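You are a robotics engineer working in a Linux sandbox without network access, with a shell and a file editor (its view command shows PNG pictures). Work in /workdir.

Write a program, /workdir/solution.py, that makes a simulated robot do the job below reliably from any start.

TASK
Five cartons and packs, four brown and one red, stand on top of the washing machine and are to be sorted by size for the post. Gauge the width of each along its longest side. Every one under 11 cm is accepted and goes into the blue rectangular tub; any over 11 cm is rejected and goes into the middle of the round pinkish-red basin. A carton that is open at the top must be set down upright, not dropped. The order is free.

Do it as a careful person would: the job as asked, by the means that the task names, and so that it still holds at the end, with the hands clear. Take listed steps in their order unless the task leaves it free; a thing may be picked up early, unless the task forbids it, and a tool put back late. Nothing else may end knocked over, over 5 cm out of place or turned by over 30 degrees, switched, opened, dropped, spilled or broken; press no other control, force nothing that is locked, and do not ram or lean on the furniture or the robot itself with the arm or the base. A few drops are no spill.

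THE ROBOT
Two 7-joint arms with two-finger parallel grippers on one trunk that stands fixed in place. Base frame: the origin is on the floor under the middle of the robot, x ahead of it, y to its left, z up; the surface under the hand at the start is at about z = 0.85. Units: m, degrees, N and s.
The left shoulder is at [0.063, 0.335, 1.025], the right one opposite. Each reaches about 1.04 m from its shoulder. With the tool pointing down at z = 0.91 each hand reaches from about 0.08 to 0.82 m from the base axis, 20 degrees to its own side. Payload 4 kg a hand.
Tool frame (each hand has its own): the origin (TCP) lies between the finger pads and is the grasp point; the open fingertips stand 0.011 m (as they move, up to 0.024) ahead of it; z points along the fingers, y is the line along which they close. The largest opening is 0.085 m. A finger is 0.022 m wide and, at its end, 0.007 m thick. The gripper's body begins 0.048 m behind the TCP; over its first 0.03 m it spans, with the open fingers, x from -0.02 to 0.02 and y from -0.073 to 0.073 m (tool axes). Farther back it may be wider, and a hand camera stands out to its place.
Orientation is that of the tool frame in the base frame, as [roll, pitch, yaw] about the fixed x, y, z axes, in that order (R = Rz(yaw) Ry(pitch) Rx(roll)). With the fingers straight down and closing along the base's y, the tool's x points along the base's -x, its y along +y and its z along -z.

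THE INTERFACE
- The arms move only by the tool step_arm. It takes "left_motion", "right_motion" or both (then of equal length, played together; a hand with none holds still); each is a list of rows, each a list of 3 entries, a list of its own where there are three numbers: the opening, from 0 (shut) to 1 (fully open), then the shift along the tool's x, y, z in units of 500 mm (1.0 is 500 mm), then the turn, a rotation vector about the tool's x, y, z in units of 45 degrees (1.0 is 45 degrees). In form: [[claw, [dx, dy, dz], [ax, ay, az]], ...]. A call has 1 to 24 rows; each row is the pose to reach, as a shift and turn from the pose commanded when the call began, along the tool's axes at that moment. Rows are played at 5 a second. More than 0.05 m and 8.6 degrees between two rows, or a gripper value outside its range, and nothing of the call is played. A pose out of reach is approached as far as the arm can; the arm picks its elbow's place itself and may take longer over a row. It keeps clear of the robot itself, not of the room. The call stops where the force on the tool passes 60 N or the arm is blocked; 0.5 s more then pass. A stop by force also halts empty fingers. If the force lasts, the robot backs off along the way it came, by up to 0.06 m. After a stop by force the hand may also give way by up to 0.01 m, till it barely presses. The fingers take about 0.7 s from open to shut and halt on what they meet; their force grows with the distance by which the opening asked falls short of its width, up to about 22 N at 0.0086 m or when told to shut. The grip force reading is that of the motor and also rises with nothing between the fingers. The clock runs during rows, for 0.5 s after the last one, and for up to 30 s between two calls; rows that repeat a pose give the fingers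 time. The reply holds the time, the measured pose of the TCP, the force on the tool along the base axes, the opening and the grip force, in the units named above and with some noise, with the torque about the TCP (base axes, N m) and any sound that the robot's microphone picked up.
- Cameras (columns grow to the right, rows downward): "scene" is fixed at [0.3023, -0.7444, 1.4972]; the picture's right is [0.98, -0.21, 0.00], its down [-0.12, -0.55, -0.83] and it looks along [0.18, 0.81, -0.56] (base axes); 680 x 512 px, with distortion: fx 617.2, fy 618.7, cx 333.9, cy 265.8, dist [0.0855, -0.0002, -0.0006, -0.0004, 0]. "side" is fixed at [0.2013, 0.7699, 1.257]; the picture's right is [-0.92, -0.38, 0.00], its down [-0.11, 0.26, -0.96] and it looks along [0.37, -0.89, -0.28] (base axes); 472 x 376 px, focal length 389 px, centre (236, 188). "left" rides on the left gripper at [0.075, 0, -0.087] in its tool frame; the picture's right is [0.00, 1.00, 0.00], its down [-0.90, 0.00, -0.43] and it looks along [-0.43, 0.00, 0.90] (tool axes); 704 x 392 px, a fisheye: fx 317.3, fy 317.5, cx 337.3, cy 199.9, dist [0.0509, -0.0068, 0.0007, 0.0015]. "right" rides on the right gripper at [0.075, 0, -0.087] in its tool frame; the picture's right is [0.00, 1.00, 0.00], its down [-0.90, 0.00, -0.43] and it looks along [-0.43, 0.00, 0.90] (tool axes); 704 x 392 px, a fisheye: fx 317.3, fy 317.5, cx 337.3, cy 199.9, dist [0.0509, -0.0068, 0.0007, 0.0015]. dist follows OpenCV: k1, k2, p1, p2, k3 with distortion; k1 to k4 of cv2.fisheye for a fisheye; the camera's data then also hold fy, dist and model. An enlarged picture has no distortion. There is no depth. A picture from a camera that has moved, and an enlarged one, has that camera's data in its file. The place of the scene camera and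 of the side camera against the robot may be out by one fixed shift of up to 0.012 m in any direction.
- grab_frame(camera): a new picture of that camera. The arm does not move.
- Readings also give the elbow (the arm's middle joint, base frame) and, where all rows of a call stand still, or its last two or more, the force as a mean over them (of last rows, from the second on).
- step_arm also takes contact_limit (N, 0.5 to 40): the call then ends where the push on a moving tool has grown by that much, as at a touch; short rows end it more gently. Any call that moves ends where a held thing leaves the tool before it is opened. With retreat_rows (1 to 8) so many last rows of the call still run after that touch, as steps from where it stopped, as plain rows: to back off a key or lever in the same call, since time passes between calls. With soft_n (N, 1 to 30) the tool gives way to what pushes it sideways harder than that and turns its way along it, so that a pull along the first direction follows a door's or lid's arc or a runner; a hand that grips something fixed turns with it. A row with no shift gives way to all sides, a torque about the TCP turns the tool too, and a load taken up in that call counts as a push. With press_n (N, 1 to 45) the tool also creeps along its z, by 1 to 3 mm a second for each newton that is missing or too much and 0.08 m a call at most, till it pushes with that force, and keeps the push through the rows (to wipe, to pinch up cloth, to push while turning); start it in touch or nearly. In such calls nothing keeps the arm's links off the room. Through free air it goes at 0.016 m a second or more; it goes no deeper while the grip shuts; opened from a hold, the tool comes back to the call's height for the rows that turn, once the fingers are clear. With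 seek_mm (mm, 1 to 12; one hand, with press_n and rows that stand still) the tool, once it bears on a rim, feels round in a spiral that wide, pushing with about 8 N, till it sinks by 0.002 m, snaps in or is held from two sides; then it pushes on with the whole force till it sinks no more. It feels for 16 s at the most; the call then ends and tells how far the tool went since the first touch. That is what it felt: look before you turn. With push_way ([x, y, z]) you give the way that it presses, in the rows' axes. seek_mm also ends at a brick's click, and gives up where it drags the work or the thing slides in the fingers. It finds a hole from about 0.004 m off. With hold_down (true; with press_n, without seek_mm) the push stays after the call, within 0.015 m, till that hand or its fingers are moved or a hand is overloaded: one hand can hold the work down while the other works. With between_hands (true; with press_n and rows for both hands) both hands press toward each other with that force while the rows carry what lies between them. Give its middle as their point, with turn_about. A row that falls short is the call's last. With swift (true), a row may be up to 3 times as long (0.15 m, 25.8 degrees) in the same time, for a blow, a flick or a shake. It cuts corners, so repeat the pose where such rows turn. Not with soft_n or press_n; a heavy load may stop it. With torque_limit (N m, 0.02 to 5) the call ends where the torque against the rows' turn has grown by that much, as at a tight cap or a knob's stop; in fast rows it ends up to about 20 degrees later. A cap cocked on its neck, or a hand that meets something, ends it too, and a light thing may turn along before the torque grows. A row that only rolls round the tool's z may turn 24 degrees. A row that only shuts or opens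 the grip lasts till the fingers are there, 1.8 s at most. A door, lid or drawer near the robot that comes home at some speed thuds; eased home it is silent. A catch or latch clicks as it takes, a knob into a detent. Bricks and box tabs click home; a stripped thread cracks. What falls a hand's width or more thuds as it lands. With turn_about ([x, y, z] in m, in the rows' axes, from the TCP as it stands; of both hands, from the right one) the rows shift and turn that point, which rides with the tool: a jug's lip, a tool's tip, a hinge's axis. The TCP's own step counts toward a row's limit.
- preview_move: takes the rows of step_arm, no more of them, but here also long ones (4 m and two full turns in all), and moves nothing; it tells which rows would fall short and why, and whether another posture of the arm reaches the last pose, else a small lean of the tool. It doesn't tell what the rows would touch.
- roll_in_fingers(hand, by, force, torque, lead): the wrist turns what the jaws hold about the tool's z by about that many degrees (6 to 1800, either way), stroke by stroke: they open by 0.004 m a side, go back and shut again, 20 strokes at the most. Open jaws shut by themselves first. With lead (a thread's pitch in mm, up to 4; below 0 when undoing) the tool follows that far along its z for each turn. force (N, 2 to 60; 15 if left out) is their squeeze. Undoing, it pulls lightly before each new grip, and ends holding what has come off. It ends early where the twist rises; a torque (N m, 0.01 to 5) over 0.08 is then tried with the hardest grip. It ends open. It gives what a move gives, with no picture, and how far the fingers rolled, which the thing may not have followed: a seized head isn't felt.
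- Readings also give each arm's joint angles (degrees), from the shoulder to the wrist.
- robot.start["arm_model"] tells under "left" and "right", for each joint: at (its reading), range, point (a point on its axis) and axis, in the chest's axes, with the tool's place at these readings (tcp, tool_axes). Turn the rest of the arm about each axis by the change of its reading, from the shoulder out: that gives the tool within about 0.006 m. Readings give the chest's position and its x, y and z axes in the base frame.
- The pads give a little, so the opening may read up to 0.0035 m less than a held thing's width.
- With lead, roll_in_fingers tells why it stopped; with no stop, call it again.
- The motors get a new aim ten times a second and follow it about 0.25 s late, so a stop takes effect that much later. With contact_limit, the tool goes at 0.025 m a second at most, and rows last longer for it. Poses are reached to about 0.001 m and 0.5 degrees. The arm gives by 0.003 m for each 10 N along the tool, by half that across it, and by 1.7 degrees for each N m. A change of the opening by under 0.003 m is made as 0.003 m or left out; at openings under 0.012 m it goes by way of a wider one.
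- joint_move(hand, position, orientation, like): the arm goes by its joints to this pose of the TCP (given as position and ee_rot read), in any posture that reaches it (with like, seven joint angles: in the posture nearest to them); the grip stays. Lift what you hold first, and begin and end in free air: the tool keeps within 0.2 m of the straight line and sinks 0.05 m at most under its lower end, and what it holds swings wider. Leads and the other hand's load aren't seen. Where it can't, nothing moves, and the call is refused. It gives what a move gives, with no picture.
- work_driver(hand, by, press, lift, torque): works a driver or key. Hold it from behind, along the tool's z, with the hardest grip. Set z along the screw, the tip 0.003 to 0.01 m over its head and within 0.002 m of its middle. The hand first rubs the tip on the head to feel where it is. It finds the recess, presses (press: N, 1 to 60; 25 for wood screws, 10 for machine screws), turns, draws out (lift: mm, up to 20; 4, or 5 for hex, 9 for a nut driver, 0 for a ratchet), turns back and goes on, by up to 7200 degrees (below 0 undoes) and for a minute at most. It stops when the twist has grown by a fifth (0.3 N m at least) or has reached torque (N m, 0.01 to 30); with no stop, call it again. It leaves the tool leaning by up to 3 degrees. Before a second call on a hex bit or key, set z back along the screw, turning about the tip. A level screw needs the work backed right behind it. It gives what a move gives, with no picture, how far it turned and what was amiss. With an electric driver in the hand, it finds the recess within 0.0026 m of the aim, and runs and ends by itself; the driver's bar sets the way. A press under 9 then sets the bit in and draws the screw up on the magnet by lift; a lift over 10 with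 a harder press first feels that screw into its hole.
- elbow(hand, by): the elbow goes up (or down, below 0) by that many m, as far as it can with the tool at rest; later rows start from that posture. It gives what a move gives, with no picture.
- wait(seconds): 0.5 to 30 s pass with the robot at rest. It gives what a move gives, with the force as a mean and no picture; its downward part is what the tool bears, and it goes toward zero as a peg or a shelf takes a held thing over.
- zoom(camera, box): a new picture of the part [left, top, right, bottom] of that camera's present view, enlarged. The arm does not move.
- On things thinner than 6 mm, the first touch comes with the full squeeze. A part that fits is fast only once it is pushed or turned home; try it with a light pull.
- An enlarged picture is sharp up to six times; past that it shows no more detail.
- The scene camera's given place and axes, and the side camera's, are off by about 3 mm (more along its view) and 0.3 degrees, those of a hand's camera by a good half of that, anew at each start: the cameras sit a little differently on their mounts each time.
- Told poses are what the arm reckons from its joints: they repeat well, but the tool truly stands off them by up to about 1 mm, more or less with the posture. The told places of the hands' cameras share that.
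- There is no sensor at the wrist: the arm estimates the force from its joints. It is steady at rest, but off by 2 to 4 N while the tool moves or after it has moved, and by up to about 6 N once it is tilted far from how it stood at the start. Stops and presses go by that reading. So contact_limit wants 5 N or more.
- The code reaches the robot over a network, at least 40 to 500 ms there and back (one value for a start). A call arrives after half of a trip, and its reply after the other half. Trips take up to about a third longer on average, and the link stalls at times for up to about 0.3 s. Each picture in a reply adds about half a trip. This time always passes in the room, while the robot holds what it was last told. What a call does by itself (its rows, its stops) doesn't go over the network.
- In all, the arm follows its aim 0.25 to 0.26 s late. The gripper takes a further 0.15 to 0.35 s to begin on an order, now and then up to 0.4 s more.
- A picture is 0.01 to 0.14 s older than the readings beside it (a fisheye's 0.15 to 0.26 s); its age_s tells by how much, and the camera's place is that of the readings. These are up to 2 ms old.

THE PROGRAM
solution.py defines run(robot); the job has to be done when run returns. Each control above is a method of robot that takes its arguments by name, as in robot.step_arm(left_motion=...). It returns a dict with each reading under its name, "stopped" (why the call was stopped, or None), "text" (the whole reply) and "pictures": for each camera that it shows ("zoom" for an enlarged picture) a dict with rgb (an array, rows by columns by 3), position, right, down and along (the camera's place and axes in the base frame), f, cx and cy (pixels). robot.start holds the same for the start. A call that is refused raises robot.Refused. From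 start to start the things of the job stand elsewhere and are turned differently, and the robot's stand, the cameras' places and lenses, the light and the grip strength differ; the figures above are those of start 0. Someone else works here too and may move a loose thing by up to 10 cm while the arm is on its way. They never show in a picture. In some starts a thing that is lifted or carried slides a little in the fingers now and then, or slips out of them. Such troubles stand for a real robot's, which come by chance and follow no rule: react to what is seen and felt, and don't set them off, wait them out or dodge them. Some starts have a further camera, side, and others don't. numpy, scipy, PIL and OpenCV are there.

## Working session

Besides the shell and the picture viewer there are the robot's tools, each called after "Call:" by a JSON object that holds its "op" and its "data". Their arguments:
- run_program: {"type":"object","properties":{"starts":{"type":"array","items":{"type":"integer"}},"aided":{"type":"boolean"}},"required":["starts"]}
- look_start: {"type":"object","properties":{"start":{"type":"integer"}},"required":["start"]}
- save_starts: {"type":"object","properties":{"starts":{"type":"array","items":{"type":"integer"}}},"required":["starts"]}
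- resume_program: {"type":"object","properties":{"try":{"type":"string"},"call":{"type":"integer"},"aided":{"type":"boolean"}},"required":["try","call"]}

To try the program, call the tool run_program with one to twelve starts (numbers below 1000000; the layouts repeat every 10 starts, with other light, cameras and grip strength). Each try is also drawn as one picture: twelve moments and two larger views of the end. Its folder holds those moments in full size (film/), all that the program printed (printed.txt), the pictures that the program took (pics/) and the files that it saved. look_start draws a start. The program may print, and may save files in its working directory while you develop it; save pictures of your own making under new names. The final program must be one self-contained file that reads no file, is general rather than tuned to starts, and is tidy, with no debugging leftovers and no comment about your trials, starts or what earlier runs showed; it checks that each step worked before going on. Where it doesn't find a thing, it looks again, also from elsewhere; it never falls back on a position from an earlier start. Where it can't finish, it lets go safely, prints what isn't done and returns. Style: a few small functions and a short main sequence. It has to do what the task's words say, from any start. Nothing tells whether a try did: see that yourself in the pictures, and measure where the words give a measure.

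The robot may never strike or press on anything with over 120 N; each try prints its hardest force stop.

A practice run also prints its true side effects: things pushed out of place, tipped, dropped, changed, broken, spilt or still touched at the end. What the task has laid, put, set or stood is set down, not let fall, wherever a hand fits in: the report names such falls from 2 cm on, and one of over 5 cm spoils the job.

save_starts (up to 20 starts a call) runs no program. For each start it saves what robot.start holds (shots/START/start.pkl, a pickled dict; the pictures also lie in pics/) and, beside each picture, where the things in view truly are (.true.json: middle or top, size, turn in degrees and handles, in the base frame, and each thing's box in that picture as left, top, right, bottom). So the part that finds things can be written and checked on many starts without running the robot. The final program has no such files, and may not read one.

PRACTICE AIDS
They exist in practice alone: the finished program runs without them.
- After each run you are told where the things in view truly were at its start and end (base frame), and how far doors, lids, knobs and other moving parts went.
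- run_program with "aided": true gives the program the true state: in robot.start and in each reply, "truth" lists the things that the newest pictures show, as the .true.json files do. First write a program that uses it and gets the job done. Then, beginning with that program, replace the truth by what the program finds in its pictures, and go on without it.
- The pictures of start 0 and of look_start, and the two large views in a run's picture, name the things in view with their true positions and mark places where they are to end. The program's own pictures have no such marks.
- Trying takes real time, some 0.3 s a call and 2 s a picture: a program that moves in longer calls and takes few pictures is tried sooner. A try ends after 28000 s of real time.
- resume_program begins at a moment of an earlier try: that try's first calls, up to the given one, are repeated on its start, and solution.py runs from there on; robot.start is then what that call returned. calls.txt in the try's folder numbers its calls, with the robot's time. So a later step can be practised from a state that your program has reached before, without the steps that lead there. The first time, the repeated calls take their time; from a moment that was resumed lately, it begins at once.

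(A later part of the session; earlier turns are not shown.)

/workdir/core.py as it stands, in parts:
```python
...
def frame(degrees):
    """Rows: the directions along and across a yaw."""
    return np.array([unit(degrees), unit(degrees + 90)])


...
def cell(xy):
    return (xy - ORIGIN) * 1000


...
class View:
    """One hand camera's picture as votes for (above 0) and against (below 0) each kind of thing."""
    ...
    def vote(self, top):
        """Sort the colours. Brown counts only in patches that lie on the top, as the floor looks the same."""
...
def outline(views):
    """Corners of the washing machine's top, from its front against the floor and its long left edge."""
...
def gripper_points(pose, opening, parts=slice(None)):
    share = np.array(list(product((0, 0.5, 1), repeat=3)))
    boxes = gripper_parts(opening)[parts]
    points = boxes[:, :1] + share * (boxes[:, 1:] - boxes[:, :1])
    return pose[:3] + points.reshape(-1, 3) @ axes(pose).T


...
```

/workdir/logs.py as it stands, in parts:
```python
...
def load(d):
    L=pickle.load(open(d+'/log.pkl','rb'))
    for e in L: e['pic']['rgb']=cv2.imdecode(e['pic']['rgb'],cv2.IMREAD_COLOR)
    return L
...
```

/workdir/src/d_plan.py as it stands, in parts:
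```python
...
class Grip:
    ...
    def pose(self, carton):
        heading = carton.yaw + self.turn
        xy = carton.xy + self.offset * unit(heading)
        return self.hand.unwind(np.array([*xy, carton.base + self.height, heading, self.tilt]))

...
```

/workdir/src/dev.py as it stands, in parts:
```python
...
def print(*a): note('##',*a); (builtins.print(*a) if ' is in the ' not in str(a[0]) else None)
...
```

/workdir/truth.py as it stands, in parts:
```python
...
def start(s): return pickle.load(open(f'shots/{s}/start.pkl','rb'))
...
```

```bash
cd /workdir && python -c "
import pickle,numpy as np
for s in range(20):
    d=pickle.load(open(f'shots/{s}/start.pkl','rb'))
    print(s,d['left_position'],d['left_ee_rot'],d['left_joint angles'],'|',d['right_position'],d['right_ee_rot'],d['right_joint angles'])
d=pickle.load(open('shots/0/start.pkl','rb'))
print(d.keys())
import pprint; pprint.pprint(d['arm_model'],width=200)
"; cat > solution.py <<'E'
def run(robot):
    s=robot.start
    print(s['text'][:1500])
    import numpy as np
    from scipy.spatial.transform import Rotation
    def axes(pose):
        return Rotation.from_euler("ZY", [pose[3], -pose[4]], degrees=True).as_matrix() * [-1, 1, -1]
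    for side,sg in (('right',-1),('left',1)):
        A=Rotation.from_euler("xyz", s[side + "_ee_rot"], degrees=True).as_matrix()
        p=np.array(s[side+'_position'])
        h=np.degrees(np.arctan2(-A[0, 1], A[1, 1]))
        print(side,'heading',h)
        rows=[]
        for dh in (-7,7):
            g=np.array([*p,h+dh,0])
            r=robot.preview_move(**{side+'_motion':[[1,[0,0,0],(Rotation.from_matrix(A.T @ axes(g)).as_rotvec(degrees=True) / 45).tolist()]]})
            print(dh,r['text'])
        r=robot.preview_move(**{side+'_motion':[[1,(A.T@np.array([0,sg*-0.04,0])/.5).tolist(),[0,0,0]]]})
        print('in',r['text'])
E
```

```text
0 [0.3459, 0.1487, 1.1769] [180.0, 0.0, -179.9] [32.5, 3.7, 0.4, 78.7, 0.0, 97.6, 147.8] | [0.3441, -0.1497, 1.1711] [-180.0, -0.1, 179.9] [32.0, 3.3, -0.1, 80.1, -0.1, 96.6, 147.8]
1 [0.4184, 0.1907, 1.1506] [180.0, 0.0, -180.0] [-3.7, 12.0, -32.3, 75.7, 6.4, 94.1, 152.4] | [0.4473, -0.1096, 1.1121] [-180.0, 0.0, -179.9] [12.6, 20.3, -25.9, 71.6, 8.7, 90.1, 143.0]
2 [0.3791, 0.2606, 1.1695] [180.0, 0.0, 180.0] [-53.3, 13.3, -82.6, 80.4, 13.3, 97.7, 152.7] | [0.4418, -0.1272, 1.1376] [-180.0, 0.0, -180.0] [10.9, 18.3, -25.4, 69.6, 7.7, 93.8, 145.2]
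3 [0.4229, 0.1789, 1.112] [-179.9, -0.2, 180.0] [1.8, 12.7, -26.6, 81.3, 5.5, 87.4, 151.9] | [0.399, -0.2293, 1.1701] [179.9, 0.2, 179.9] [-31.8, 12.1, -61.5, 76.5, 10.8, 97.4, 152.0]
4 [0.4222, 0.1815, 1.1448] [180.0, 0.0, -180.0] [-5.1, 13.6, -36.5, 75.5, 8.1, 93.5, 149.9] | [0.4196, -0.1872, 1.1118] [-180.0, 0.0, -180.0] [-21.3, 18.2, -59.8, 81.9, 15.6, 88.8, 142.5]
5 [0.4264, 0.1719, 1.1457] [180.0, 0.0, -180.0] [8.6, 12.8, -19.5, 74.4, 4.3, 93.5, 152.6] | [0.4199, -0.1878, 1.1413] [-180.0, 0.0, -180.0] [-4.9, 12.6, -34.5, 77.0, 7.1, 92.5, 151.4]
6 [0.342, 0.1561, 1.2018] [179.9, 0.0, 180.0] [29.8, 3.4, -1.9, 74.4, 0.2, 102.3, 148.4] | [0.3588, -0.1127, 1.1495] [-179.9, -0.1, -180.0] [35.7, 7.7, -0.2, 79.2, 0.0, 93.2, 144.2]
7 [0.3195, 0.1982, 1.2018] [180.0, 0.0, 179.9] [28.3, -2.3, 1.5, 80.1, 0.1, 102.1, 153.3] | [0.3626, -0.1011, 1.1554] [180.0, 0.0, 180.0] [36.5, 9.1, -0.6, 76.5, 0.1, 94.5, 143.0]
8 [0.3967, 0.2326, 1.18] [-180.0, 0.1, 180.0] [0.5, 6.1, -17.8, 75.8, 1.9, 98.3, 162.0] | [0.3646, -0.093, 1.1619] [-179.9, -0.1, 180.0] [37.5, 10.1, -0.3, 74.0, 0.1, 96.0, 142.2]
9 [0.4269, 0.1711, 1.1355] [-180.0, 0.0, -180.0] [-9.4, 16.6, -46.0, 75.6, 11.8, 92.6, 145.1] | [0.4288, -0.1672, 1.1128] [-180.0, 0.0, 180.0] [-6.5, 16.3, -41.7, 79.3, 10.8, 88.4, 145.7]
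10 [0.409, 0.2104, 1.1128] [179.9, 0.0, 180.0] [-35.5, 24.7, -82.3, 84.5, 24.5, 91.8, 134.7] | [0.4372, -0.1423, 1.1128] [-180.0, 0.0, -180.0] [0.5, 18.4, -37.5, 76.0, 11.1, 89.2, 143.3]
11 [0.4191, 0.1893, 1.1129] [180.0, 0.0, 180.0] [-21.6, 17.8, -59.5, 81.9, 15.3, 88.8, 143.0] | [0.3627, -0.0991, 1.1684] [-179.9, 0.0, -180.0] [36.4, 9.4, -1.1, 73.6, 0.3, 97.0, 142.6]
12 [0.3792, 0.2608, 1.1723] [179.8, 0.0, -180.0] [-16.2, 3.2, -30.4, 80.6, 1.8, 96.7, 166.0] | [0.4296, -0.1629, 1.1113] [179.9, -0.1, 179.9] [-0.3, 15.4, -33.4, 79.2, 8.3, 87.9, 147.4]
13 [0.3393, 0.1621, 1.1744] [-180.0, 0.0, 180.0] [15.9, 2.4, -15.8, 80.6, 0.7, 97.1, 148.5] | [0.3359, -0.1692, 1.2034] [-180.0, 0.0, -180.0] [28.5, 1.7, -1.5, 75.9, 0.1, 102.4, 150.0]
14 [0.3222, 0.1932, 1.2278] [-179.9, 0.0, -180.0] [31.8, -0.8, 4.5, 73.9, 0.0, 106.9, 152.7] | [0.4376, -0.141, 1.1116] [-180.0, 0.0, 180.0] [0.9, 18.5, -37.2, 76.0, 11.1, 89.1, 143.2]
15 [0.422, 0.1831, 1.113] [-179.9, 0.0, -180.0] [-15.6, 16.3, -51.1, 81.3, 12.6, 88.3, 145.3] | [0.3418, -0.1586, 1.1917] [-180.0, 0.1, -180.0] [30.6, 2.7, -0.6, 77.0, 0.0, 100.2, 148.8]
16 [0.3421, 0.1563, 1.1989] [-180.0, 0.0, -180.0] [25.4, 3.4, -6.5, 75.0, 0.4, 101.6, 148.2] | [0.3627, -0.1, 1.1579] [179.9, 0.1, 179.7] [36.3, 9.1, -0.9, 76.0, 0.1, 94.8, 142.6]
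17 [0.3815, 0.2573, 1.1593] [-179.8, 0.0, -179.8] [-52.2, 22.2, -94.5, 82.0, 22.2, 98.9, 140.9] | [0.3629, -0.0991, 1.1806] [-180.0, 0.0, 180.0] [36.1, 9.6, -1.3, 71.1, 0.2, 99.2, 142.7]
18 [0.3403, 0.1606, 1.1847] [-180.0, 0.0, -180.0] [27.5, 2.4, -3.6, 78.6, 0.2, 99.0, 148.9] | [0.4413, -0.1291, 1.1332] [180.0, 0.0, -180.0] [8.6, 18.4, -28.4, 70.7, 8.6, 93.0, 144.6]
19 [0.3279, 0.184, 1.2073] [180.0, 0.0, -180.0] [30.3, -0.2, 1.9, 77.1, 0.0, 103.1, 151.7] | [0.352, -0.1336, 1.1759] [180.0, 0.0, 180.0] [33.5, 5.5, -0.2, 76.8, 0.0, 97.7, 146.2]
dict_keys(['stopped', 'text', 't', 'left_position', 'left_ee_rot', 'left_contact_force', 'left_moment', 'left_opening', 'left_finger_force', 'left_joint angles', 'left_elbow', 'right_position', 'right_ee_rot', 'right_contact_force', 'right_moment', 'right_opening', 'right_finger_force', 'right_joint angles', 'right_elbow', 'chest position', 'chest axes', 'pictures', 'arm_model'])
{'left': {'at': [32.53, 3.66, 0.42, 78.72, -0.03, 97.64, 147.81],
          'axis': [[0.0, 0.0, -1.0], [0.5377, 0.8431, 0.0], [0.0538, -0.0343, 0.998], [0.5315, 0.847, 0.0005], [0.8395, -0.5269, 0.1326], [0.5316, 0.847, 0.0], [-0.0003, 0.0002, -1.0]],
          'point': [[0.06, 0.33, -0.1284], [0.0629, 0.3345, 0.0], [0.0776, 0.3327, 0.21], [0.0856, 0.3201, 0.4199], [0.2572, 0.2048, 0.4475], [0.346, 0.1489, 0.4616], [0.3459, 0.1488, 0.2941]],
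          'range': [[-175.0, 175.0], [-126.0, 126.0], [-175.0, 175.0], [2.0, 145.0], [-175.0, 175.0], [-117.0, 117.0], [-175.0, 175.0]],
          'slides': [False, False, False, False, False, False, False],
          'tcp': [0.3458, 0.1488, 0.1521],
          'tool_axes': [[-1.0, -0.0013, 0.0003], [-0.0013, 1.0, 0.0002], [-0.0003, 0.0002, -1.0]]},
 'right': {'at': [32.02, 3.34, -0.06, 80.12, -0.07, 96.6, 147.83],
           'axis': [[0.0, 0.0, 1.0], [-0.5302, 0.8479, 0.0], [-0.0495, -0.0309, -0.9983], [-0.5311, 0.8473, 0.0001], [-0.8418, -0.5276, -0.1138], [-0.5312, 0.8473, 0.0013], [0.0016, -0.0005, 1.0]],
           'point': [[0.06, -0.33, -0.1284], [0.0629, -0.3346, 0.0], [0.0766, -0.3335, 0.21], [0.0837, -0.3215, 0.42], [0.2557, -0.2062, 0.4438], [0.3448, -0.1501, 0.4558], [0.3445, -0.1499, 0.2884]],
           'range': [[-175.0, 175.0], [-126.0, 126.0], [-175.0, 175.0], [2.0, 145.0], [-175.0, 175.0], [-117.0, 117.0], [-175.0, 175.0]],
           'slides': [False, False, False, False, False, False, False],
           'tcp': [0.3442, -0.1498, 0.1463],
           'tool_axes': [[-1.0, 0.0015, 0.0016], [0.0015, 1.0, 0.0005], [-0.0016, 0.0005, -1.0]]}}
```

Call:
{"op": "resume_program", "data": {"try": "008_start26", "call": 4}}

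```text
start 26: the program ran to its end; ended at 14 s after 6 calls; force stops 0; side effects: none; picture: runs/009_start26/film.png
truly, at the start (base frame, m): tea box middle [0.578, -0.033, 0.889], turned -160.0 degrees; plastic basin middle [0.802, 0.065, 0.899], turned 179.0 degrees; bean seed box middle [0.506, 0.205, 0.86], turned -166.0 degrees; plastic tub middle [0.549, -0.23, 0.877], turned 83.0 degrees; pea seed box middle [0.595, 0.24, 0.86], turned 81.0 degrees; carrot seed box middle [0.59, 0.1, 0.86], turned -103.0 degrees; poppy seed parcel middle [0.484, 0.088, 0.884], turned 2.0 degrees; washing machine soap drawer middle [0.492, 0.158, 0.77], slid to 0.0 (shut 0.0, open 0.2); washing machine program dial middle [0.401, -0.023, 0.776], turned to -0.0 degrees (shut 0.0, open 315.0)
truly, at the end (base frame, m): tea box middle [0.578, -0.033, 0.889], turned -160.0 degrees; plastic basin middle [0.802, 0.065, 0.899], turned 179.0 degrees; bean seed box middle [0.506, 0.205, 0.86], turned -166.0 degrees; plastic tub middle [0.549, -0.23, 0.877], turned 83.0 degrees; pea seed box middle [0.595, 0.24, 0.86], turned 81.0 degrees; carrot seed box middle [0.59, 0.1, 0.86], turned -103.0 degrees; poppy seed parcel middle [0.484, 0.088, 0.884], turned 2.0 degrees; washing machine soap drawer middle [0.492, 0.158, 0.77], slid to 0.0 (shut 0.0, open 0.2); washing machine program dial middle [0.401, -0.023, 0.776], turned to -0.0 degrees (shut 0.0, open 315.0); washing machine start button middle [0.409, -0.283, 0.76], slid to -0.0 (shut 0.0, open 0.002); bottle cap middle [0.77, -0.388, 1.064], turned -20.0 degrees
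truly, parts that move: washing machine soap drawer slides from 0 (shut) to 200 (open) mm: 0 at the start, 0 to 0 on the way, 0 at the end; washing machine program dial turns from 0 (shut) to 315 (open) degrees: -0 at the start, -0 to -0 on the way, -0 at the end; washing machine start button slides from 0 (shut) to 2 (open) mm: -0 at the start, -0 to -0 on the way, -0 at the end
t: 13.5
left_position: [0.4002, 0.1203, 1.16]
left_ee_rot: [-179.8, 8.1, 114.9]
left_contact_force: [1.1, 1.0, -1.6]
left_moment: [-0.14, 0.16, 0.1]
left_opening: 0.0852
left_finger_force: 0.0
left_joint angles: [8.1, 8.2, -23.5, 78.0, -1.4, 87.9, -146.1]
left_elbow: [0.118, 0.3281, 1.442]
right_position: [0.3537, -0.4287, 1.1436]
right_ee_rot: [-179.9, 2.3, 100.5]
right_contact_force: [-1.6, 0.1, 1.4]
right_moment: [0.12, -0.2, -0.05]
right_opening: 0.0852
right_finger_force: 0.1
right_joint angles: [38.8, 48.4, 133.0, 91.3, -39.1, 117.4, -175.6]
right_elbow: [0.318, -0.1441, 1.2998]
right hand out of reach, approached as far as the arm can: row 1 (row 1: joint 6, 7 at its end (1 is at the shoulder); short by 0.004 m and 3.0 degrees)
right joints allow a turn about the tool's z of: [0.0, -360.0]
chest position: [0.0001, -0.0001, 1.0247]
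chest axes: [[1.0, 0.0, 0.0], [0.0, 1.0, 0.0], [0.0, 0.0, 1.0]]
right heading -79.50401318332165
-7 right hand would fall short: row 1 (row 1: joint 6, 7 at its end (1 is at the shoulder); short by 0.001 m and 7.0 degrees; another posture of the arm reaches the last pose)
7 every row is in reach
in right hand would fall short: row 1 (row 1: joint 6, 7 at its end (1 is at the shoulder); short by 0.036 m and 0.0 degrees; another posture of the arm reaches the last pose)
left heading -65.12818035857165
-7 every row is in reach
7 every row is in reach
in every row is in reach
```

```bash
cd /workdir && grep -n -E '^[0-9]+ (157.6|303.7|398.8) ' runs/008_start27/calls.txt runs/008_start25/calls.txt runs/008_start38/calls.txt; cat > solution.py <<'E'
def run(robot):
    print('\n'.join(l for l in robot.start['text'].split('\n') if not any(k in l for k in ('force','moment','opening','chest'))))
E
grep -h PLAN runs/008_start27/details.txt | cut -c1-200; grep -h PLAN runs/008_start25/details.txt | tail -1;  grep -h PLAN runs/008_start38/details.txt | tail -1
```

```text
runs/008_start27/calls.txt:75:75 157.6 s step_arm
runs/008_start25/calls.txt:151:151 303.7 s step_arm
runs/008_start38/calls.txt:197:197 398.8 s step_arm
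PLAN red xy [ 0.538 -0.02 ] yaw 180 size [132.  64.  83.] base 0.850 | tea box err [-2.  0.] -0.0 left 0 -30 0.022 room 0.007 -> [0.8568 0.2018] 0.865 cpu 0.6
PLAN brown xy [0.501 0.076] yaw -56 size [67. 47. 65.] base 0.850 | poppy seed parcel err [-0. -2.] -1.1 right 270 0 0.022 room 0.056 -> [ 0.6219 -0.1544] 0.854 cpu 0.2
PLAN brown xy [0.626 0.262] yaw 3 size [72. 51. 15.] base 0.850 | pea seed box err [ 1. -3.] -0.8 left 270 20 0.022 room 0.015 -> [ 0.5692 -0.1632] 0.854 cpu 1.0
PLAN brown xy [0.626 0.263] yaw 183 size [72. 52. 15.] base 0.850 | pea seed box err [ 2. -2.] -1.3 left 90 -20 0.022 room 0.015 -> [ 0.5684 -0.1632] 0.854 cpu 1.0
PLAN brown xy [0.625 0.263] yaw 3 size [73. 53. 14.] base 0.850 | pea seed box err [ 1. -2.] -0.6 left 90 -20 0.022 room 0.015 -> [ 0.5688 -0.1637] 0.854 cpu 1.7
PLAN brown xy [0.535 0.21 ] yaw 99 size [70. 53. 15.] base 0.850 | bean seed box err [ 1. -2.] -0.5 left 90 0 0.022 room 0.105 -> [ 0.5121 -0.173 ] 0.854 cpu 0.2
PLAN brown xy [0.584 0.192] yaw 100 size [69. 53. 15.] base 0.850 | bean seed box err [ 1. -3.] -0.7 left 90 0 0.022 room 0.056 -> [ 0.5116 -0.1735] 0.854 cpu 0.2
PLAN brown xy [ 0.717 -0.024] yaw 162 size [67. 48. 17.] base 0.850 | carrot seed box err [-0. -4.] -0.6 right 90 -20 0.022 room 0.031 -> [ 0.5511 -0.1676] 0.870 cpu 0.1
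PLAN brown xy [0.517 0.192] yaw 183 size [69. 50. 20.] base 0.850 | pea seed box err [-0. -2.] 0.2 left 90 20 0.022 room 0.183 -> [ 0.4171 -0.3086] 0.871 cpu 0.8
PLAN brown xy [0.477 0.149] yaw 156 size [70. 52. 15.] base 0.850 | bean seed box err [-1. -0.] 0.0 left 90 20 0.022 room 0.153 -> [ 0.4594 -0.2317] 0.871 cpu 1.3
```

Call:
{"op": "resume_program", "data": {"try": "008_start27", "call": 75}}

```text
start 27: the program ran to its end; ended at 158 s after 0 calls; force stops 0; side effects: pea seed box is still touched; picture: runs/010_start27/film.png
truly, at the start (base frame, m): tea box middle [0.54, -0.02, 0.889], turned 0.0 degrees; plastic basin middle [0.852, 0.201, 0.899], turned 94.0 degrees; bean seed box middle [0.534, 0.212, 0.86], turned 10.0 degrees; plastic tub middle [0.56, -0.162, 0.877], turned 9.0 degrees; pea seed box middle [0.625, 0.265, 0.86], turned 94.0 degrees; carrot seed box middle [0.717, -0.02, 0.86], turned -107.0 degrees; poppy seed parcel middle [0.501, 0.078, 0.884], turned -55.0 degrees; washing machine program dial middle [0.401, 0.027, 0.776], turned to -0.0 degrees (shut 0.0, open 315.0)
truly, at the end (base frame, m): tea box middle [0.858, 0.202, 0.905], turned -10.0 degrees; plastic basin middle [0.857, 0.202, 0.899], turned 94.0 degrees; bean seed box middle [0.534, 0.212, 0.86], turned 10.0 degrees; plastic tub middle [0.56, -0.162, 0.877], turned 9.0 degrees; pea seed box middle [0.6, 0.092, 0.947], turned -14.0 degrees; carrot seed box middle [0.717, -0.02, 0.86], turned -107.0 degrees; poppy seed parcel middle [0.62, -0.154, 0.888], turned -82.0 degrees; washing machine soap drawer middle [0.492, 0.208, 0.77], slid to 0.0 (shut 0.0, open 0.2); washing machine program dial middle [0.401, 0.027, 0.776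], turned to -0.0 degrees (shut 0.0, open 315.0); paper cup middle [0.74, -0.185, 0.898], turned -10.0 degrees; metal trivet middle [0.775, -0.165, 0.854], turned 4.0 degrees
truly, parts that move: washing machine program dial turns from 0 (shut) to 315 (open) degrees: -0 at the start, -0 to -0 on the way, -0 at the end; washing machine soap drawer slides from 0 (shut) to 200 (open) mm: 0 at the start, 0 to 0 on the way, 0 at the end
t: 157.6
left_position: [0.5989, 0.0927, 0.9632]
left_ee_rot: [179.5, 19.3, -13.5]
left_joint angles: [22.1, 63.9, 1.1, 17.7, -4.6, 117.3, -9.4]
left_elbow: [0.4121, 0.1931, 1.2099]
left hand out of reach, approached as far as the arm can: row 16 (row 16: joint 6 at its end (1 is at the shoulder); short by 0.007 m and 4.0 degrees)
right_position: [0.3004, -0.4798, 1.1502]
right_ee_rot: [-179.9, 0.1, -114.9]
right_joint angles: [17.0, -7.6, 42.4, 92.6, 5.0, 92.9, -89.6]
right_elbow: [0.013, -0.3521, 1.442]
left joints allow a turn about the tool's z of: [190.0, -170.0]
```

Call:
{"op": "resume_program", "data": {"try": "008_start38", "call": 197}}

```text
start 38: the program ran to its end; ended at 399 s after 0 calls; force stops 0; side effects: none; picture: runs/011_start38/film.png
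truly, at the start (base frame, m): tea box middle [0.493, -0.088, 0.889], turned -3.0 degrees; plastic basin middle [0.841, 0.127, 0.899], turned 86.0 degrees; bean seed box middle [0.477, 0.148, 0.86], turned -114.0 degrees; plastic tub middle [0.514, -0.234, 0.877], turned 177.0 degrees; pea seed box middle [0.576, 0.178, 0.86], turned 180.0 degrees; carrot seed box middle [0.641, 0.032, 0.86], turned 176.0 degrees; poppy seed parcel middle [0.526, 0.054, 0.884], turned 148.0 degrees; washing machine soap drawer middle [0.492, 0.158, 0.77], slid to 0.0 (shut 0.0, open 0.2); washing machine program dial middle [0.401, -0.023, 0.776], turned to -0.0 degrees (shut 0.0, open 315.0); washing machine power button middle [0.409, -0.178, 0.76], slid to -0.0 (shut 0.0, open 0.002)
truly, at the end (base frame, m): tea box middle [0.839, 0.13, 0.905], turned -15.0 degrees; plastic basin middle [0.84, 0.129, 0.899], turned 86.0 degrees; bean seed box middle [0.497, -0.234, 0.884], turned -3.0 degrees; plastic tub middle [0.515, -0.234, 0.877], turned 177.0 degrees; pea seed box middle [0.461, -0.232, 0.864], turned 177.0 degrees; carrot seed box middle [0.517, -0.236, 0.864], turned 177.0 degrees; poppy seed parcel middle [0.572, -0.238, 0.888], turned 86.0 degrees; washing machine power button middle [0.409, -0.178, 0.76], slid to -0.0 (shut 0.0, open 0.002); washing machine program dial middle [0.401, -0.023, 0.776], turned to -0.0 degrees (shut 0.0, open 315.0); washing machine start button middle [0.409, -0.283, 0.76], slid to -0.0 (shut 0.0, open 0.002); paper cup middle [0.74, -0.235, 0.898], turned -10.0 degrees; metal trivet middle [0.775, -0.215, 0.854], turned 4.0 degrees; bottle cap middle [0.77, -0.388, 1.064], turned -20.0 degrees; small water bottle middle [0.77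, -0.388, 0.964], turned -20.0 degrees; washing machine soap drawer middle [0.492, 0.158, 0.77], slid to 0.0 (shut 0.0, open 0.2)
truly, parts that move: washing machine soap drawer slides from 0 (shut) to 200 (open) mm: 0 at the start, 0 to 0 on the way, 0 at the end; washing machine program dial turns from 0 (shut) to 315 (open) degrees: -0 at the start, -0 to -0 on the way, -0 at the end; washing machine power button slides from 0 (shut) to 2 (open) mm: -0 at the start, -0 to -0 on the way, -0 at the end; washing machine start button slides from 0 (shut) to 2 (open) mm: -0 at the start, -0 to -0 on the way, -0 at the end
t: 398.8
left_position: [0.4764, -0.1633, 1.0222]
left_ee_rot: [-179.7, 17.4, -124.5]
left_joint angles: [57.1, 66.4, -31.2, 1.7, 49.0, 117.7, 74.2]
left_elbow: [0.2739, 0.0111, 1.1961]
left hand out of reach, approached as far as the arm can: row 9 (row 9: joint 4, 6 at its end (1 is at the shoulder); short by 0.004 m and 2.0 degrees)
right_position: [0.3005, -0.4804, 1.1495]
right_ee_rot: [-180.0, 0.4, -114.8]
right_joint angles: [12.3, -6.8, 39.1, 92.4, 3.9, 92.9, -88.0]
right_elbow: [0.0171, -0.346, 1.443]
left joints allow a turn about the tool's z of: [100.0, -240.0]
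```

```bash
cd /workdir && cat > slide2.py <<'E'
import pickle,glob,sys,numpy as np
from core import axes,frame,wrap
for f in sorted(sum([glob.glob(f'runs/{a}*/log.pkl') for a in sys.argv[1:]],[])):
    L=pickle.load(open(f,'rb')); out=[]
    for a,b in zip(L,L[1:]):
        if a['tag']=='reach_for' and b['tag']=='deliver' and b['opening']<a['opening']-0.004:
            n=min((k for k in a['truth'] if 'plastic' not in k),key=lambda k:np.linalg.norm(np.array(a['truth'][k]['centre'])-a['pose'][:3]))
            r=[np.r_[frame(x['pose'][3])@(np.array(x['truth'][n]['centre'][:2])-x['pose'][:2]),x['truth'][n]['centre'][2]-x['pose'][2]] for x in (a,b)]
            if b['truth'][n]['centre'][2]>0.92: out.append('%s%s t%d'%(n[:3],np.round((r[1]-r[0])*1000).astype(int).tolist(),b['truth'][n]['tilt']))
    print(f.split('/')[1],' '.join(out))
E
python slide2.py 007 008; grep -c -i 'thud\|sound' runs/00[78]*/details.txt; grep -h 'truth reach_for\|truth survey' runs/00[78]*/details.txt | cut -c1-170
```

```text
007_start0 pop[1, 2, 0] t1 tea[-2, 2, -1] t1 bea[0, 1, -1] t0 pea[1, 1, 0] t0 car[1, -1, -2] t0
007_start8 pop[0, -3, 0] t1 tea[0, -1, -2] t1 bea[0, -3, -1] t0 pea[-1, 1, -1] t1 car[0, -2, -1] t0
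007_start9 pop[-1, 2, -1] t1 tea[-1, -4, -2] t0 car[-1, 1, 0] t0 pea[1, -1, 0] t1 bea[0, -2, -1] t1
008_start21 pop[1, 1, 0] t0 tea[-1, 2, -1] t1 car[-1, -1, -1] t0 pea[0, -1, 0] t0 bea[0, -1, -1] t0
008_start22 tea[-1, -2, -4] t0 pop[-1, -1, -1] t0 pea[0, 0, 0] t0 bea[0, 0, 0] t0 car[0, 2, -1] t0
008_start23 pop[0, 1, 0] t1 tea[-2, 2, -4] t0 car[0, 1, -1] t0 bea[0, 0, 0] t0 pea[-1, -1, 0] t0
008_start24 pop[0, -1, -1] t0 tea[0, 2, -4] t1 pea[0, -2, 1] t0 bea[-1, 0, 1] t0 car[-1, -1, 1] t0
008_start25 pop[0, -1, 0] t0 tea[-2, -4, -4] t1 bea[0, -1, -1] t0 car[0, -2, 0] t0 pea[1, -1, -1] t0
008_start26 
008_start27 tea[-1, -2, -3] t1 pop[0, -1, 0] t0 pea[0, -1, -2] t0 pea[-1, -1, 0] t1 bea[1, 1, 0] t0 car[1, 1, 0] t1
008_start30 pop[0, 0, 0] t0 tea[0, 3, 0] t1 bea[0, 0, -1] t0 pea[0, 0, 1] t0 car[0, -1, 0] t0
008_start38 pop[0, 0, -1] t0 tea[0, -4, -2] t0 bea[-1, -1, 0] t1 car[0, 0, -1] t0 pea[0, 0, 0] t0 bea[2, 0, 1] t1
008_start39 pop[2, -2, 0] t0 tea[-2, -5, -5] t0 pea[0, -3, -1] t1 bea[0, -3, 1] t1 car[1, -2, 0] t0
runs/007_start0/details.txt:0
runs/007_start8/details.txt:0
runs/007_start9/details.txt:0
runs/008_start21/details.txt:0
runs/008_start22/details.txt:0
runs/008_start23/details.txt:0
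runs/008_start24/details.txt:0
runs/008_start25/details.txt:0
runs/008_start26/details.txt:0
runs/008_start27/details.txt:0
runs/008_start30/details.txt:0
runs/008_start38/details.txt:0
runs/008_start39/details.txt:0
   truth reach_for tea box [0.517, -0.047, 0.889] -7.0 -> [0.583, 0.007, 0.889] -3.0 tilt 0 [0.85, 0.928]
   truth reach_for tea box [0.51, -0.114, 0.889] -56.0 -> [0.434, -0.056, 0.889] -55.0 tilt 0 [0.85, 0.928]
   truth reach_for poppy seed parcel [0.475, -0.031, 0.884] -141.0 -> [0.508, 0.015, 0.884] -142.0 tilt 0 [0.85, 0.918]
   truth survey poppy seed parcel [0.508, 0.015, 0.884] -142.0 -> [0.51, 0.017, 0.884] -142.0 tilt 0 [0.85, 0.918]
   truth survey pea seed box [0.57, -0.163, 0.948] 8.0 -> [0.624, 0.265, 0.86] 94.0 tilt 0 [0.85, 0.87]
   truth reach_for bean seed box [0.534, 0.212, 0.86] 10.0 -> [0.583, 0.195, 0.86] 11.0 tilt 0 [0.85, 0.87]
   truth survey bean seed box [0.52, -0.236, 0.951] 177.0 -> [0.478, 0.149, 0.86] -114.0 tilt 0 [0.85, 0.87]
```

```bash
cd /workdir && awk '/PLAN/{n++} n==4' runs/008_start27/details.txt | grep -v '^     [a-z]' | cut -c1-190 | head -40; echo; grep -v '^     ' runs/008_start38/details.txt | cut -c1-190 | grep -v 'look.*reach_for' | sed -n 18,50p; for s in 22 23 25; do grep -B4 'not where' runs/008_start$s/details.txt | cut -c1-190; done
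```

```text
PLAN brown xy [0.626 0.263] yaw 183 size [72. 52. 15.] base 0.850 | pea seed box err [ 2. -2.] -1.3 left 90 -20 0.022 room 0.015 -> [ 0.5684 -0.1632] 0.854 cpu 1.0
      186.6 transfer/run r 8 [0.2987, -0.4793, 1.1494] ask 0.0850 open 0.0848 sq 0.2 F [-0.5, -2.5, 2.4] 
      189.2 reach_for/transfer l 10 [0.6254, 0.2579, 0.9897] ask 0.0850 open 0.0851 sq 0.1 F [-0.1, 0.8, -0.6] 
   look 29 reach_for brown xy [0.624 0.263] yaw 183 size [72. 52. 15.] base 0.850 | pea seed box err [-0. -2.] -0.9 shift 1.9/15 agree 0.67
      194.2 reach_for/transfer l 20 [0.625, 0.2595, 0.9003] ask 0.0850 open 0.0851 sq 0.2 F [1.0, -1.1, -0.2] 
   look 30 reach_for brown xy [0.624 0.263] yaw 183 size [72. 53. 15.] base 0.850 | pea seed box err [-0. -2.] -0.5 shift 0.5/8 agree 0.66
      196.4 reach_for/transfer l 6 [0.6237, 0.2598, 0.8904] ask 0.0850 open 0.0851 sq 0.1 F [0.7, 0.3, 0.2] 
      199.2 reach_for/transfer l 10 [0.6236, 0.2593, 0.8751] ask 0.0850 open 0.0851 sq 0.0 F [-0.5, -0.5, -1.4] 
   look 31 reach_for brown xy [0.624 0.262] yaw 183 size [72. 53. 15.] base 0.850 | pea seed box err [-0. -3.] -1.1 shift 1.7/10 agree 0.65
      201.3 jaws/take l 4 [0.6237, 0.2593, 0.8756] ask 0.0713 open 0.0713 sq 0.1 F [-0.4, 0.3, -0.4] 
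      202.8 jaws/clench l 4 [0.6237, 0.2593, 0.8757] ask 0.0681 open 0.0697 sq 4.0 F [-0.3, 0.2, -0.1] 
      204.4 jaws/clench l 4 [0.6237, 0.2593, 0.8761] ask 0.0649 open 0.0688 sq 15.5 F [-0.6, 0.1, 0.6] 
      206.2 carry/deliver l 6 [0.6232, 0.2596, 0.9639] ask 0.0649 open 0.0688 sq 15.1 F [1.1, 0.7, -0.4] 
      210.4 carry/deliver l 17 [0.5641, -0.1643, 0.9647] ask 0.0649 open 0.0688 sq 15.1 F [2.5, 0.6, -0.2] 
   truth deliver pea seed box [0.624, 0.265, 0.86] 94.0 -> [0.57, -0.163, 0.948] 8.0 tilt 0 [0.938, 0.958]
   look 32 deliver tub xy [ 0.56  -0.162] yaw 9 size [200. 140.  55.] base 0.850 | plastic tub err [-0. -0.] -0.1 shift 3.0/22 agree 0.97
      213.1 touch_down/set_down l 10 [0.565, -0.1643, 0.9471] ask 0.0649 open 0.0688 sq 15.5 F [-1.2, -0.6, -0.6] stopped in row 8 (left hand): the force on the tool changed by as much as wa
      214.4 carry/put_back l 3 [0.5639, -0.1639, 0.9652] ask 0.0649 open 0.0688 sq 15.6 F [1.1, -0.3, -1.7] 
      218.5 carry/put_back l 17 [0.6256, 0.2595, 0.9635] ask 0.0649 open 0.0688 sq 15.7 F [0.5, -0.4, -1.2] 
      221.2 touch_down/put_back l 10 [0.6234, 0.2582, 0.926] ask 0.0649 open 0.0688 sq 15.1 F [-0.6, -0.5, 0.3] 
      223.9 touch_down/put_back l 10 [0.6234, 0.2597, 0.8901] ask 0.0649 open 0.0688 sq 15.7 F [0.2, 0.6, -1.6] 
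      226.8 touch_down/put_back l 12 [0.6244, 0.2594, 0.8769] ask 0.0649 open 0.0688 sq 15.0 F [1.0, -1.3, -0.9] stopped in row 11 (left hand): the force on the tool changed by as much as wa
## something is in the way of the carton
      228.6 jaws/withdraw l 4 [0.6244, 0.2593, 0.8768] ask 0.0768 open 0.0772 sq 0.1 F [1.5, -0.6, -1.1] 
      230.9 withdraw/run l 8 [0.6246, 0.2604, 0.99] ask 0.0768 open 0.0772 sq 0.0 F [1.2, -0.7, -0.9] 
      233.6 withdraw/run l 10 [0.3991, 0.1201, 1.1596] ask 0.0850 open 0.0851 sq 0.1 F [0.5, 0.4, -0.8] 
      236.6 survey/run l 11 [0.4004, 0.1203, 1.1599] ask 0.0850 open 0.0851 sq 0.0 F [1.8, -0.9, -1.0] 
   truth survey pea seed box [0.57, -0.163, 0.948] 8.0 -> [0.624, 0.265, 0.86] 94.0 tilt 0 [0.85, 0.87]
      239.6 survey/run l 8 [0.47, 0.34, 1.1506] ask 0.0850 open 0.0851 sq 0.0 F [1.2, 0.0, -1.1] 
survey 36 top [ 0.396 -0.286] missing [0, 0]

   truth deliver bean seed box [0.477, 0.148, 0.86] -114.0 -> [0.52, -0.236, 0.951] 177.0 tilt 1 [0.941, 0.962]
   look 25 deliver tub xy [ 0.514 -0.236] yaw 177 size [200. 140.  55.] base 0.850 | plastic tub err [ 0. -2.] -0.2 shift 3.0/22 agree 0.93
## something is in the way of the carton
   truth survey bean seed box [0.52, -0.236, 0.951] 177.0 -> [0.478, 0.149, 0.86] -114.0 tilt 0 [0.85, 0.87]
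survey 29 top [ 0.396 -0.335] missing [0, 0]
PLAN brown xy [0.641 0.032] yaw 86 size [69. 51. 15.] base 0.850 | carrot seed box err [ 0. -0.] 0.4 left 180 0 0.022 room 0.033 -> [0.58 0.04] 0.850 cpu 5.0
   truth deliver carrot seed box [0.641, 0.032, 0.86] 176.0 -> [0.582, 0.041, 0.86] 177.0 tilt 0 [0.85, 0.87]
   look 33 deliver brown xy [0.582 0.04 ] yaw 87 size [71. 52. 15.] base 0.851 | carrot seed box err [-0. -1.] -0.2 shift 1.6/25 agree 0.67
survey 37 top [ 0.396 -0.335] missing [0, 0]
PLAN brown xy [0.581 0.04 ] yaw 86 size [67. 49. 17.] base 0.850 | carrot seed box err [-1. -1.] -0.6 right 90 0 0.022 room 0.041 -> [ 0.5211 -0.2358] 0.854 cpu 0.3
   truth deliver carrot seed box [0.582, 0.041, 0.86] 177.0 -> [0.518, -0.236, 0.95] 177.0 tilt 0 [0.94, 0.961]
   look 41 deliver tub xy [ 0.515 -0.236] yaw 177 size [200. 140.  55.] base 0.850 | plastic tub err [-0. -2.] -0.4 shift 2.8/22 agree 0.95
   truth deliver carrot seed box [0.518, -0.236, 0.95] 177.0 -> [0.517, -0.236, 0.864] 177.0 tilt 0 [0.854, 0.874]
   look 42 deliver brown xy [ 0.52  -0.236] yaw -273 size [71. 53. 17.] base 0.855 | carrot seed box err [3. 0.] 0.4 shift 1.2/25 agree 0.38
## a brown carton of 7.1 cm is in the tub
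survey 46 top [ 0.396 -0.335] missing [0, 0]
PLAN brown xy [0.575 0.178] yaw 89 size [69. 52. 16.] base 0.850 | pea seed box err [-1. -0.] -0.5 right 90 -20 0.022 room 0.035 -> [ 0.462  -0.2322] 0.854 cpu 1.2
   truth deliver pea seed box [0.576, 0.178, 0.86] 180.0 -> [0.459, -0.232, 0.951] 177.0 tilt 0 [0.941, 0.961]
   look 50 deliver tub xy [ 0.514 -0.234] yaw -3 size [200. 140.  55.] base 0.850 | plastic tub err [-1. -0.] -0.5 shift 1.2/22 agree 0.95
   truth deliver pea seed box [0.459, -0.232, 0.951] 177.0 -> [0.461, -0.232, 0.864] 177.0 tilt 0 [0.854, 0.874]
   look 51 deliver brown xy [ 0.463 -0.232] yaw -273 size [70. 52. 16.] base 0.855 | pea seed box err [ 2. -0.] 0.5 shift 0.2/25 agree 0.49
## a brown carton of 7.0 cm is in the tub
survey 55 top [ 0.396 -0.335] missing [0, 0]
PLAN brown xy [0.477 0.149] yaw 156 size [70. 52. 15.] base 0.850 | bean seed box err [-1. -0.] 0.0 left 90 20 0.022 room 0.153 -> [ 0.4594 -0.2317] 0.871 cpu 1.3
   truth deliver bean seed box [0.478, 0.149, 0.86] -114.0 -> [0.497, -0.235, 0.952] -3.0 tilt 1 [0.941, 0.962]
   look 59 deliver tub xy [ 0.513 -0.233] yaw 177 size [200. 140.  55.] base 0.850 | plastic tub err [-2.  1.] -0.4 shift 2.2/22 agree 0.48
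   truth deliver bean seed box [0.497, -0.235, 0.952] -3.0 -> [0.497, -0.234, 0.884] -3.0 tilt 0 [0.874, 0.894]
   look 60 deliver brown xy [ 0.49  -0.233] yaw -94 size [70. 55. 15.] base 0.874 | bean seed box err [-7.  1.] -0.9 shift 8.4/25 agree 0.61
## a brown carton of 7.0 cm is in the tub
## the left hand did not get there (out of reach)
## the left hand did not get there (out of reach)
## the left hand did not get there (out of reach)
## the left hand did not get there (out of reach)
   look 12 reach_for red xy [ 0.52  -0.046] yaw -7 size [133.  64.  81.] base 0.850 | tea box err [3. 1.] 0.2 shift 4.2/15 agree 0.85
       72.4 reach_for/transfer l 9 [0.5204, -0.0448, 0.9664] ask 0.0850 open 0.0848 sq 0.0 F [-0.4, -1.5, 1.1] 
   truth reach_for tea box [0.517, -0.047, 0.889] -7.0 -> [0.583, 0.007, 0.889] -3.0 tilt 0 [0.85, 0.928]
   look 13 reach_for red xy [ 0.584 -0.01 ] yaw -3 size [144.   4.  81.] base 0.850 | tea box err [  1. -17.] -0.4 shift 73.8/8 agree 0.88
## the red carton is not where it was expected
--
      311.3 reach_for/transfer l 21 [0.6418, 0.1397, 0.9909] ask 0.0850 open 0.0835 sq 0.1 F [-1.2, 0.6, -0.6] 
   look 54 reach_for brown xy [0.638 0.138] yaw 77 size [70. 53. 14.] base 0.850 | carrot seed box err [-1. -1.] 0.4 shift 3.8/15 agree 0.48
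      316.4 reach_for/transfer l 21 [0.6372, 0.1386, 0.8983] ask 0.0850 open 0.0835 sq 0.1 F [-0.1, 1.7, 1.2] 
   look 55 reach_for brown xy [0.617 0.183] yaw 125 size [ 4.  4. 14.] base 0.850 | carrot seed box err [-22.  44.] -41.9 shift 57.2/8 agree -0.22
## the brown carton is not where it was expected
   look 15 reach_for red xy [ 0.513 -0.112] yaw 124 size [138.  64.  83.] base 0.850 | tea box err [3. 2.] 0.2 shift 0.8/15 agree 0.84
       93.0 reach_for/transfer r 9 [0.5129, -0.1121, 0.9682] ask 0.0850 open 0.0851 sq 0.1 F [-0.1, -0.2, -1.0] 
   truth reach_for tea box [0.51, -0.114, 0.889] -56.0 -> [0.434, -0.056, 0.889] -55.0 tilt 0 [0.85, 0.928]
   look 16 reach_for red xy [ 0.451 -0.075] yaw 127 size [84. 65. 83.] base 0.850 | tea box err [ 17. -19.] 1.6 shift 71.8/8 agree 0.65
## the red carton is not where it was expected
       19.0 transfer/run l 8 [0.3002, 0.48, 1.1496] ask 0.0850 open 0.0851 sq 0.1 F [0.1, -0.5, -0.6] 
       21.7 reach_for/transfer r 11 [0.4762, -0.0336, 0.9908] ask 0.0850 open 0.0851 sq 0.1 F [0.2, -1.3, 1.2] 
   truth reach_for poppy seed parcel [0.475, -0.031, 0.884] -141.0 -> [0.508, 0.015, 0.884] -142.0 tilt 0 [0.85, 0.918]
   look 4 reach_for brown xy [ 0.489 -0.014] yaw 218 size [66. 45. 66.] base 0.850 | poppy seed parcel err [-19. -29.] -0.3 shift 24.2/15 agree 0.92
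## the brown carton is not where it was expected
```

```bash
cd /workdir && cat > v9.py <<'E'
import pickle,sys,numpy as np,cv2
from core import *
def getview(e,held=None):
    p=dict(e['pic']); p['rgb']=cv2.imdecode(p['rgb'],1)
    hidden=list(gripper_points(e['pose'],e['opening'],[0,1,2,3,5]).reshape(5,-1,3))
    return View(p,hidden),p
def topof(L):
    return outline([getview(e)[0] for e in L[:4]])
if __name__=='__main__':
    L=pickle.load(open('runs/%s/log.pkl'%sys.argv[1],'rb')); kind=sys.argv[2]; top=topof(L); rows=[]
    for i in map(int,sys.argv[3:]):
        v,p=getview(L[i]); v.vote(top); c=cell(L[i]['pose'][:2]).astype(int)
        w=v.votes[kind]/np.maximum(v.weight,1e-3)
        im=np.dstack([np.clip(-w,0,1),np.clip(w,0,1),~v.seen*0.4])*255
        pad=cv2.copyMakeBorder(im.astype(np.uint8),200,200,200,200,0)
        crop=pad[c[1]+4:c[1]+396,c[0]+4:c[0]+396]
        print(i,L[i]['tag'],L[i]['pose'].round(3))
        rows.append(np.hstack([p['rgb'],np.ascontiguousarray(np.rot90(crop[::-1],1))]))
    cv2.imwrite('my/a.png',np.vstack(rows)[...,::-1])
E
python v9.py 008_start22 brown 54 55
```

```text
54 reach_for [ 6.42000e-01  1.40000e-01  9.91000e-01  1.65402e+02 -3.00000e-01]
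55 reach_for [6.37000e-01 1.39000e-01 8.98000e-01 1.67501e+02 1.00000e-01]
```

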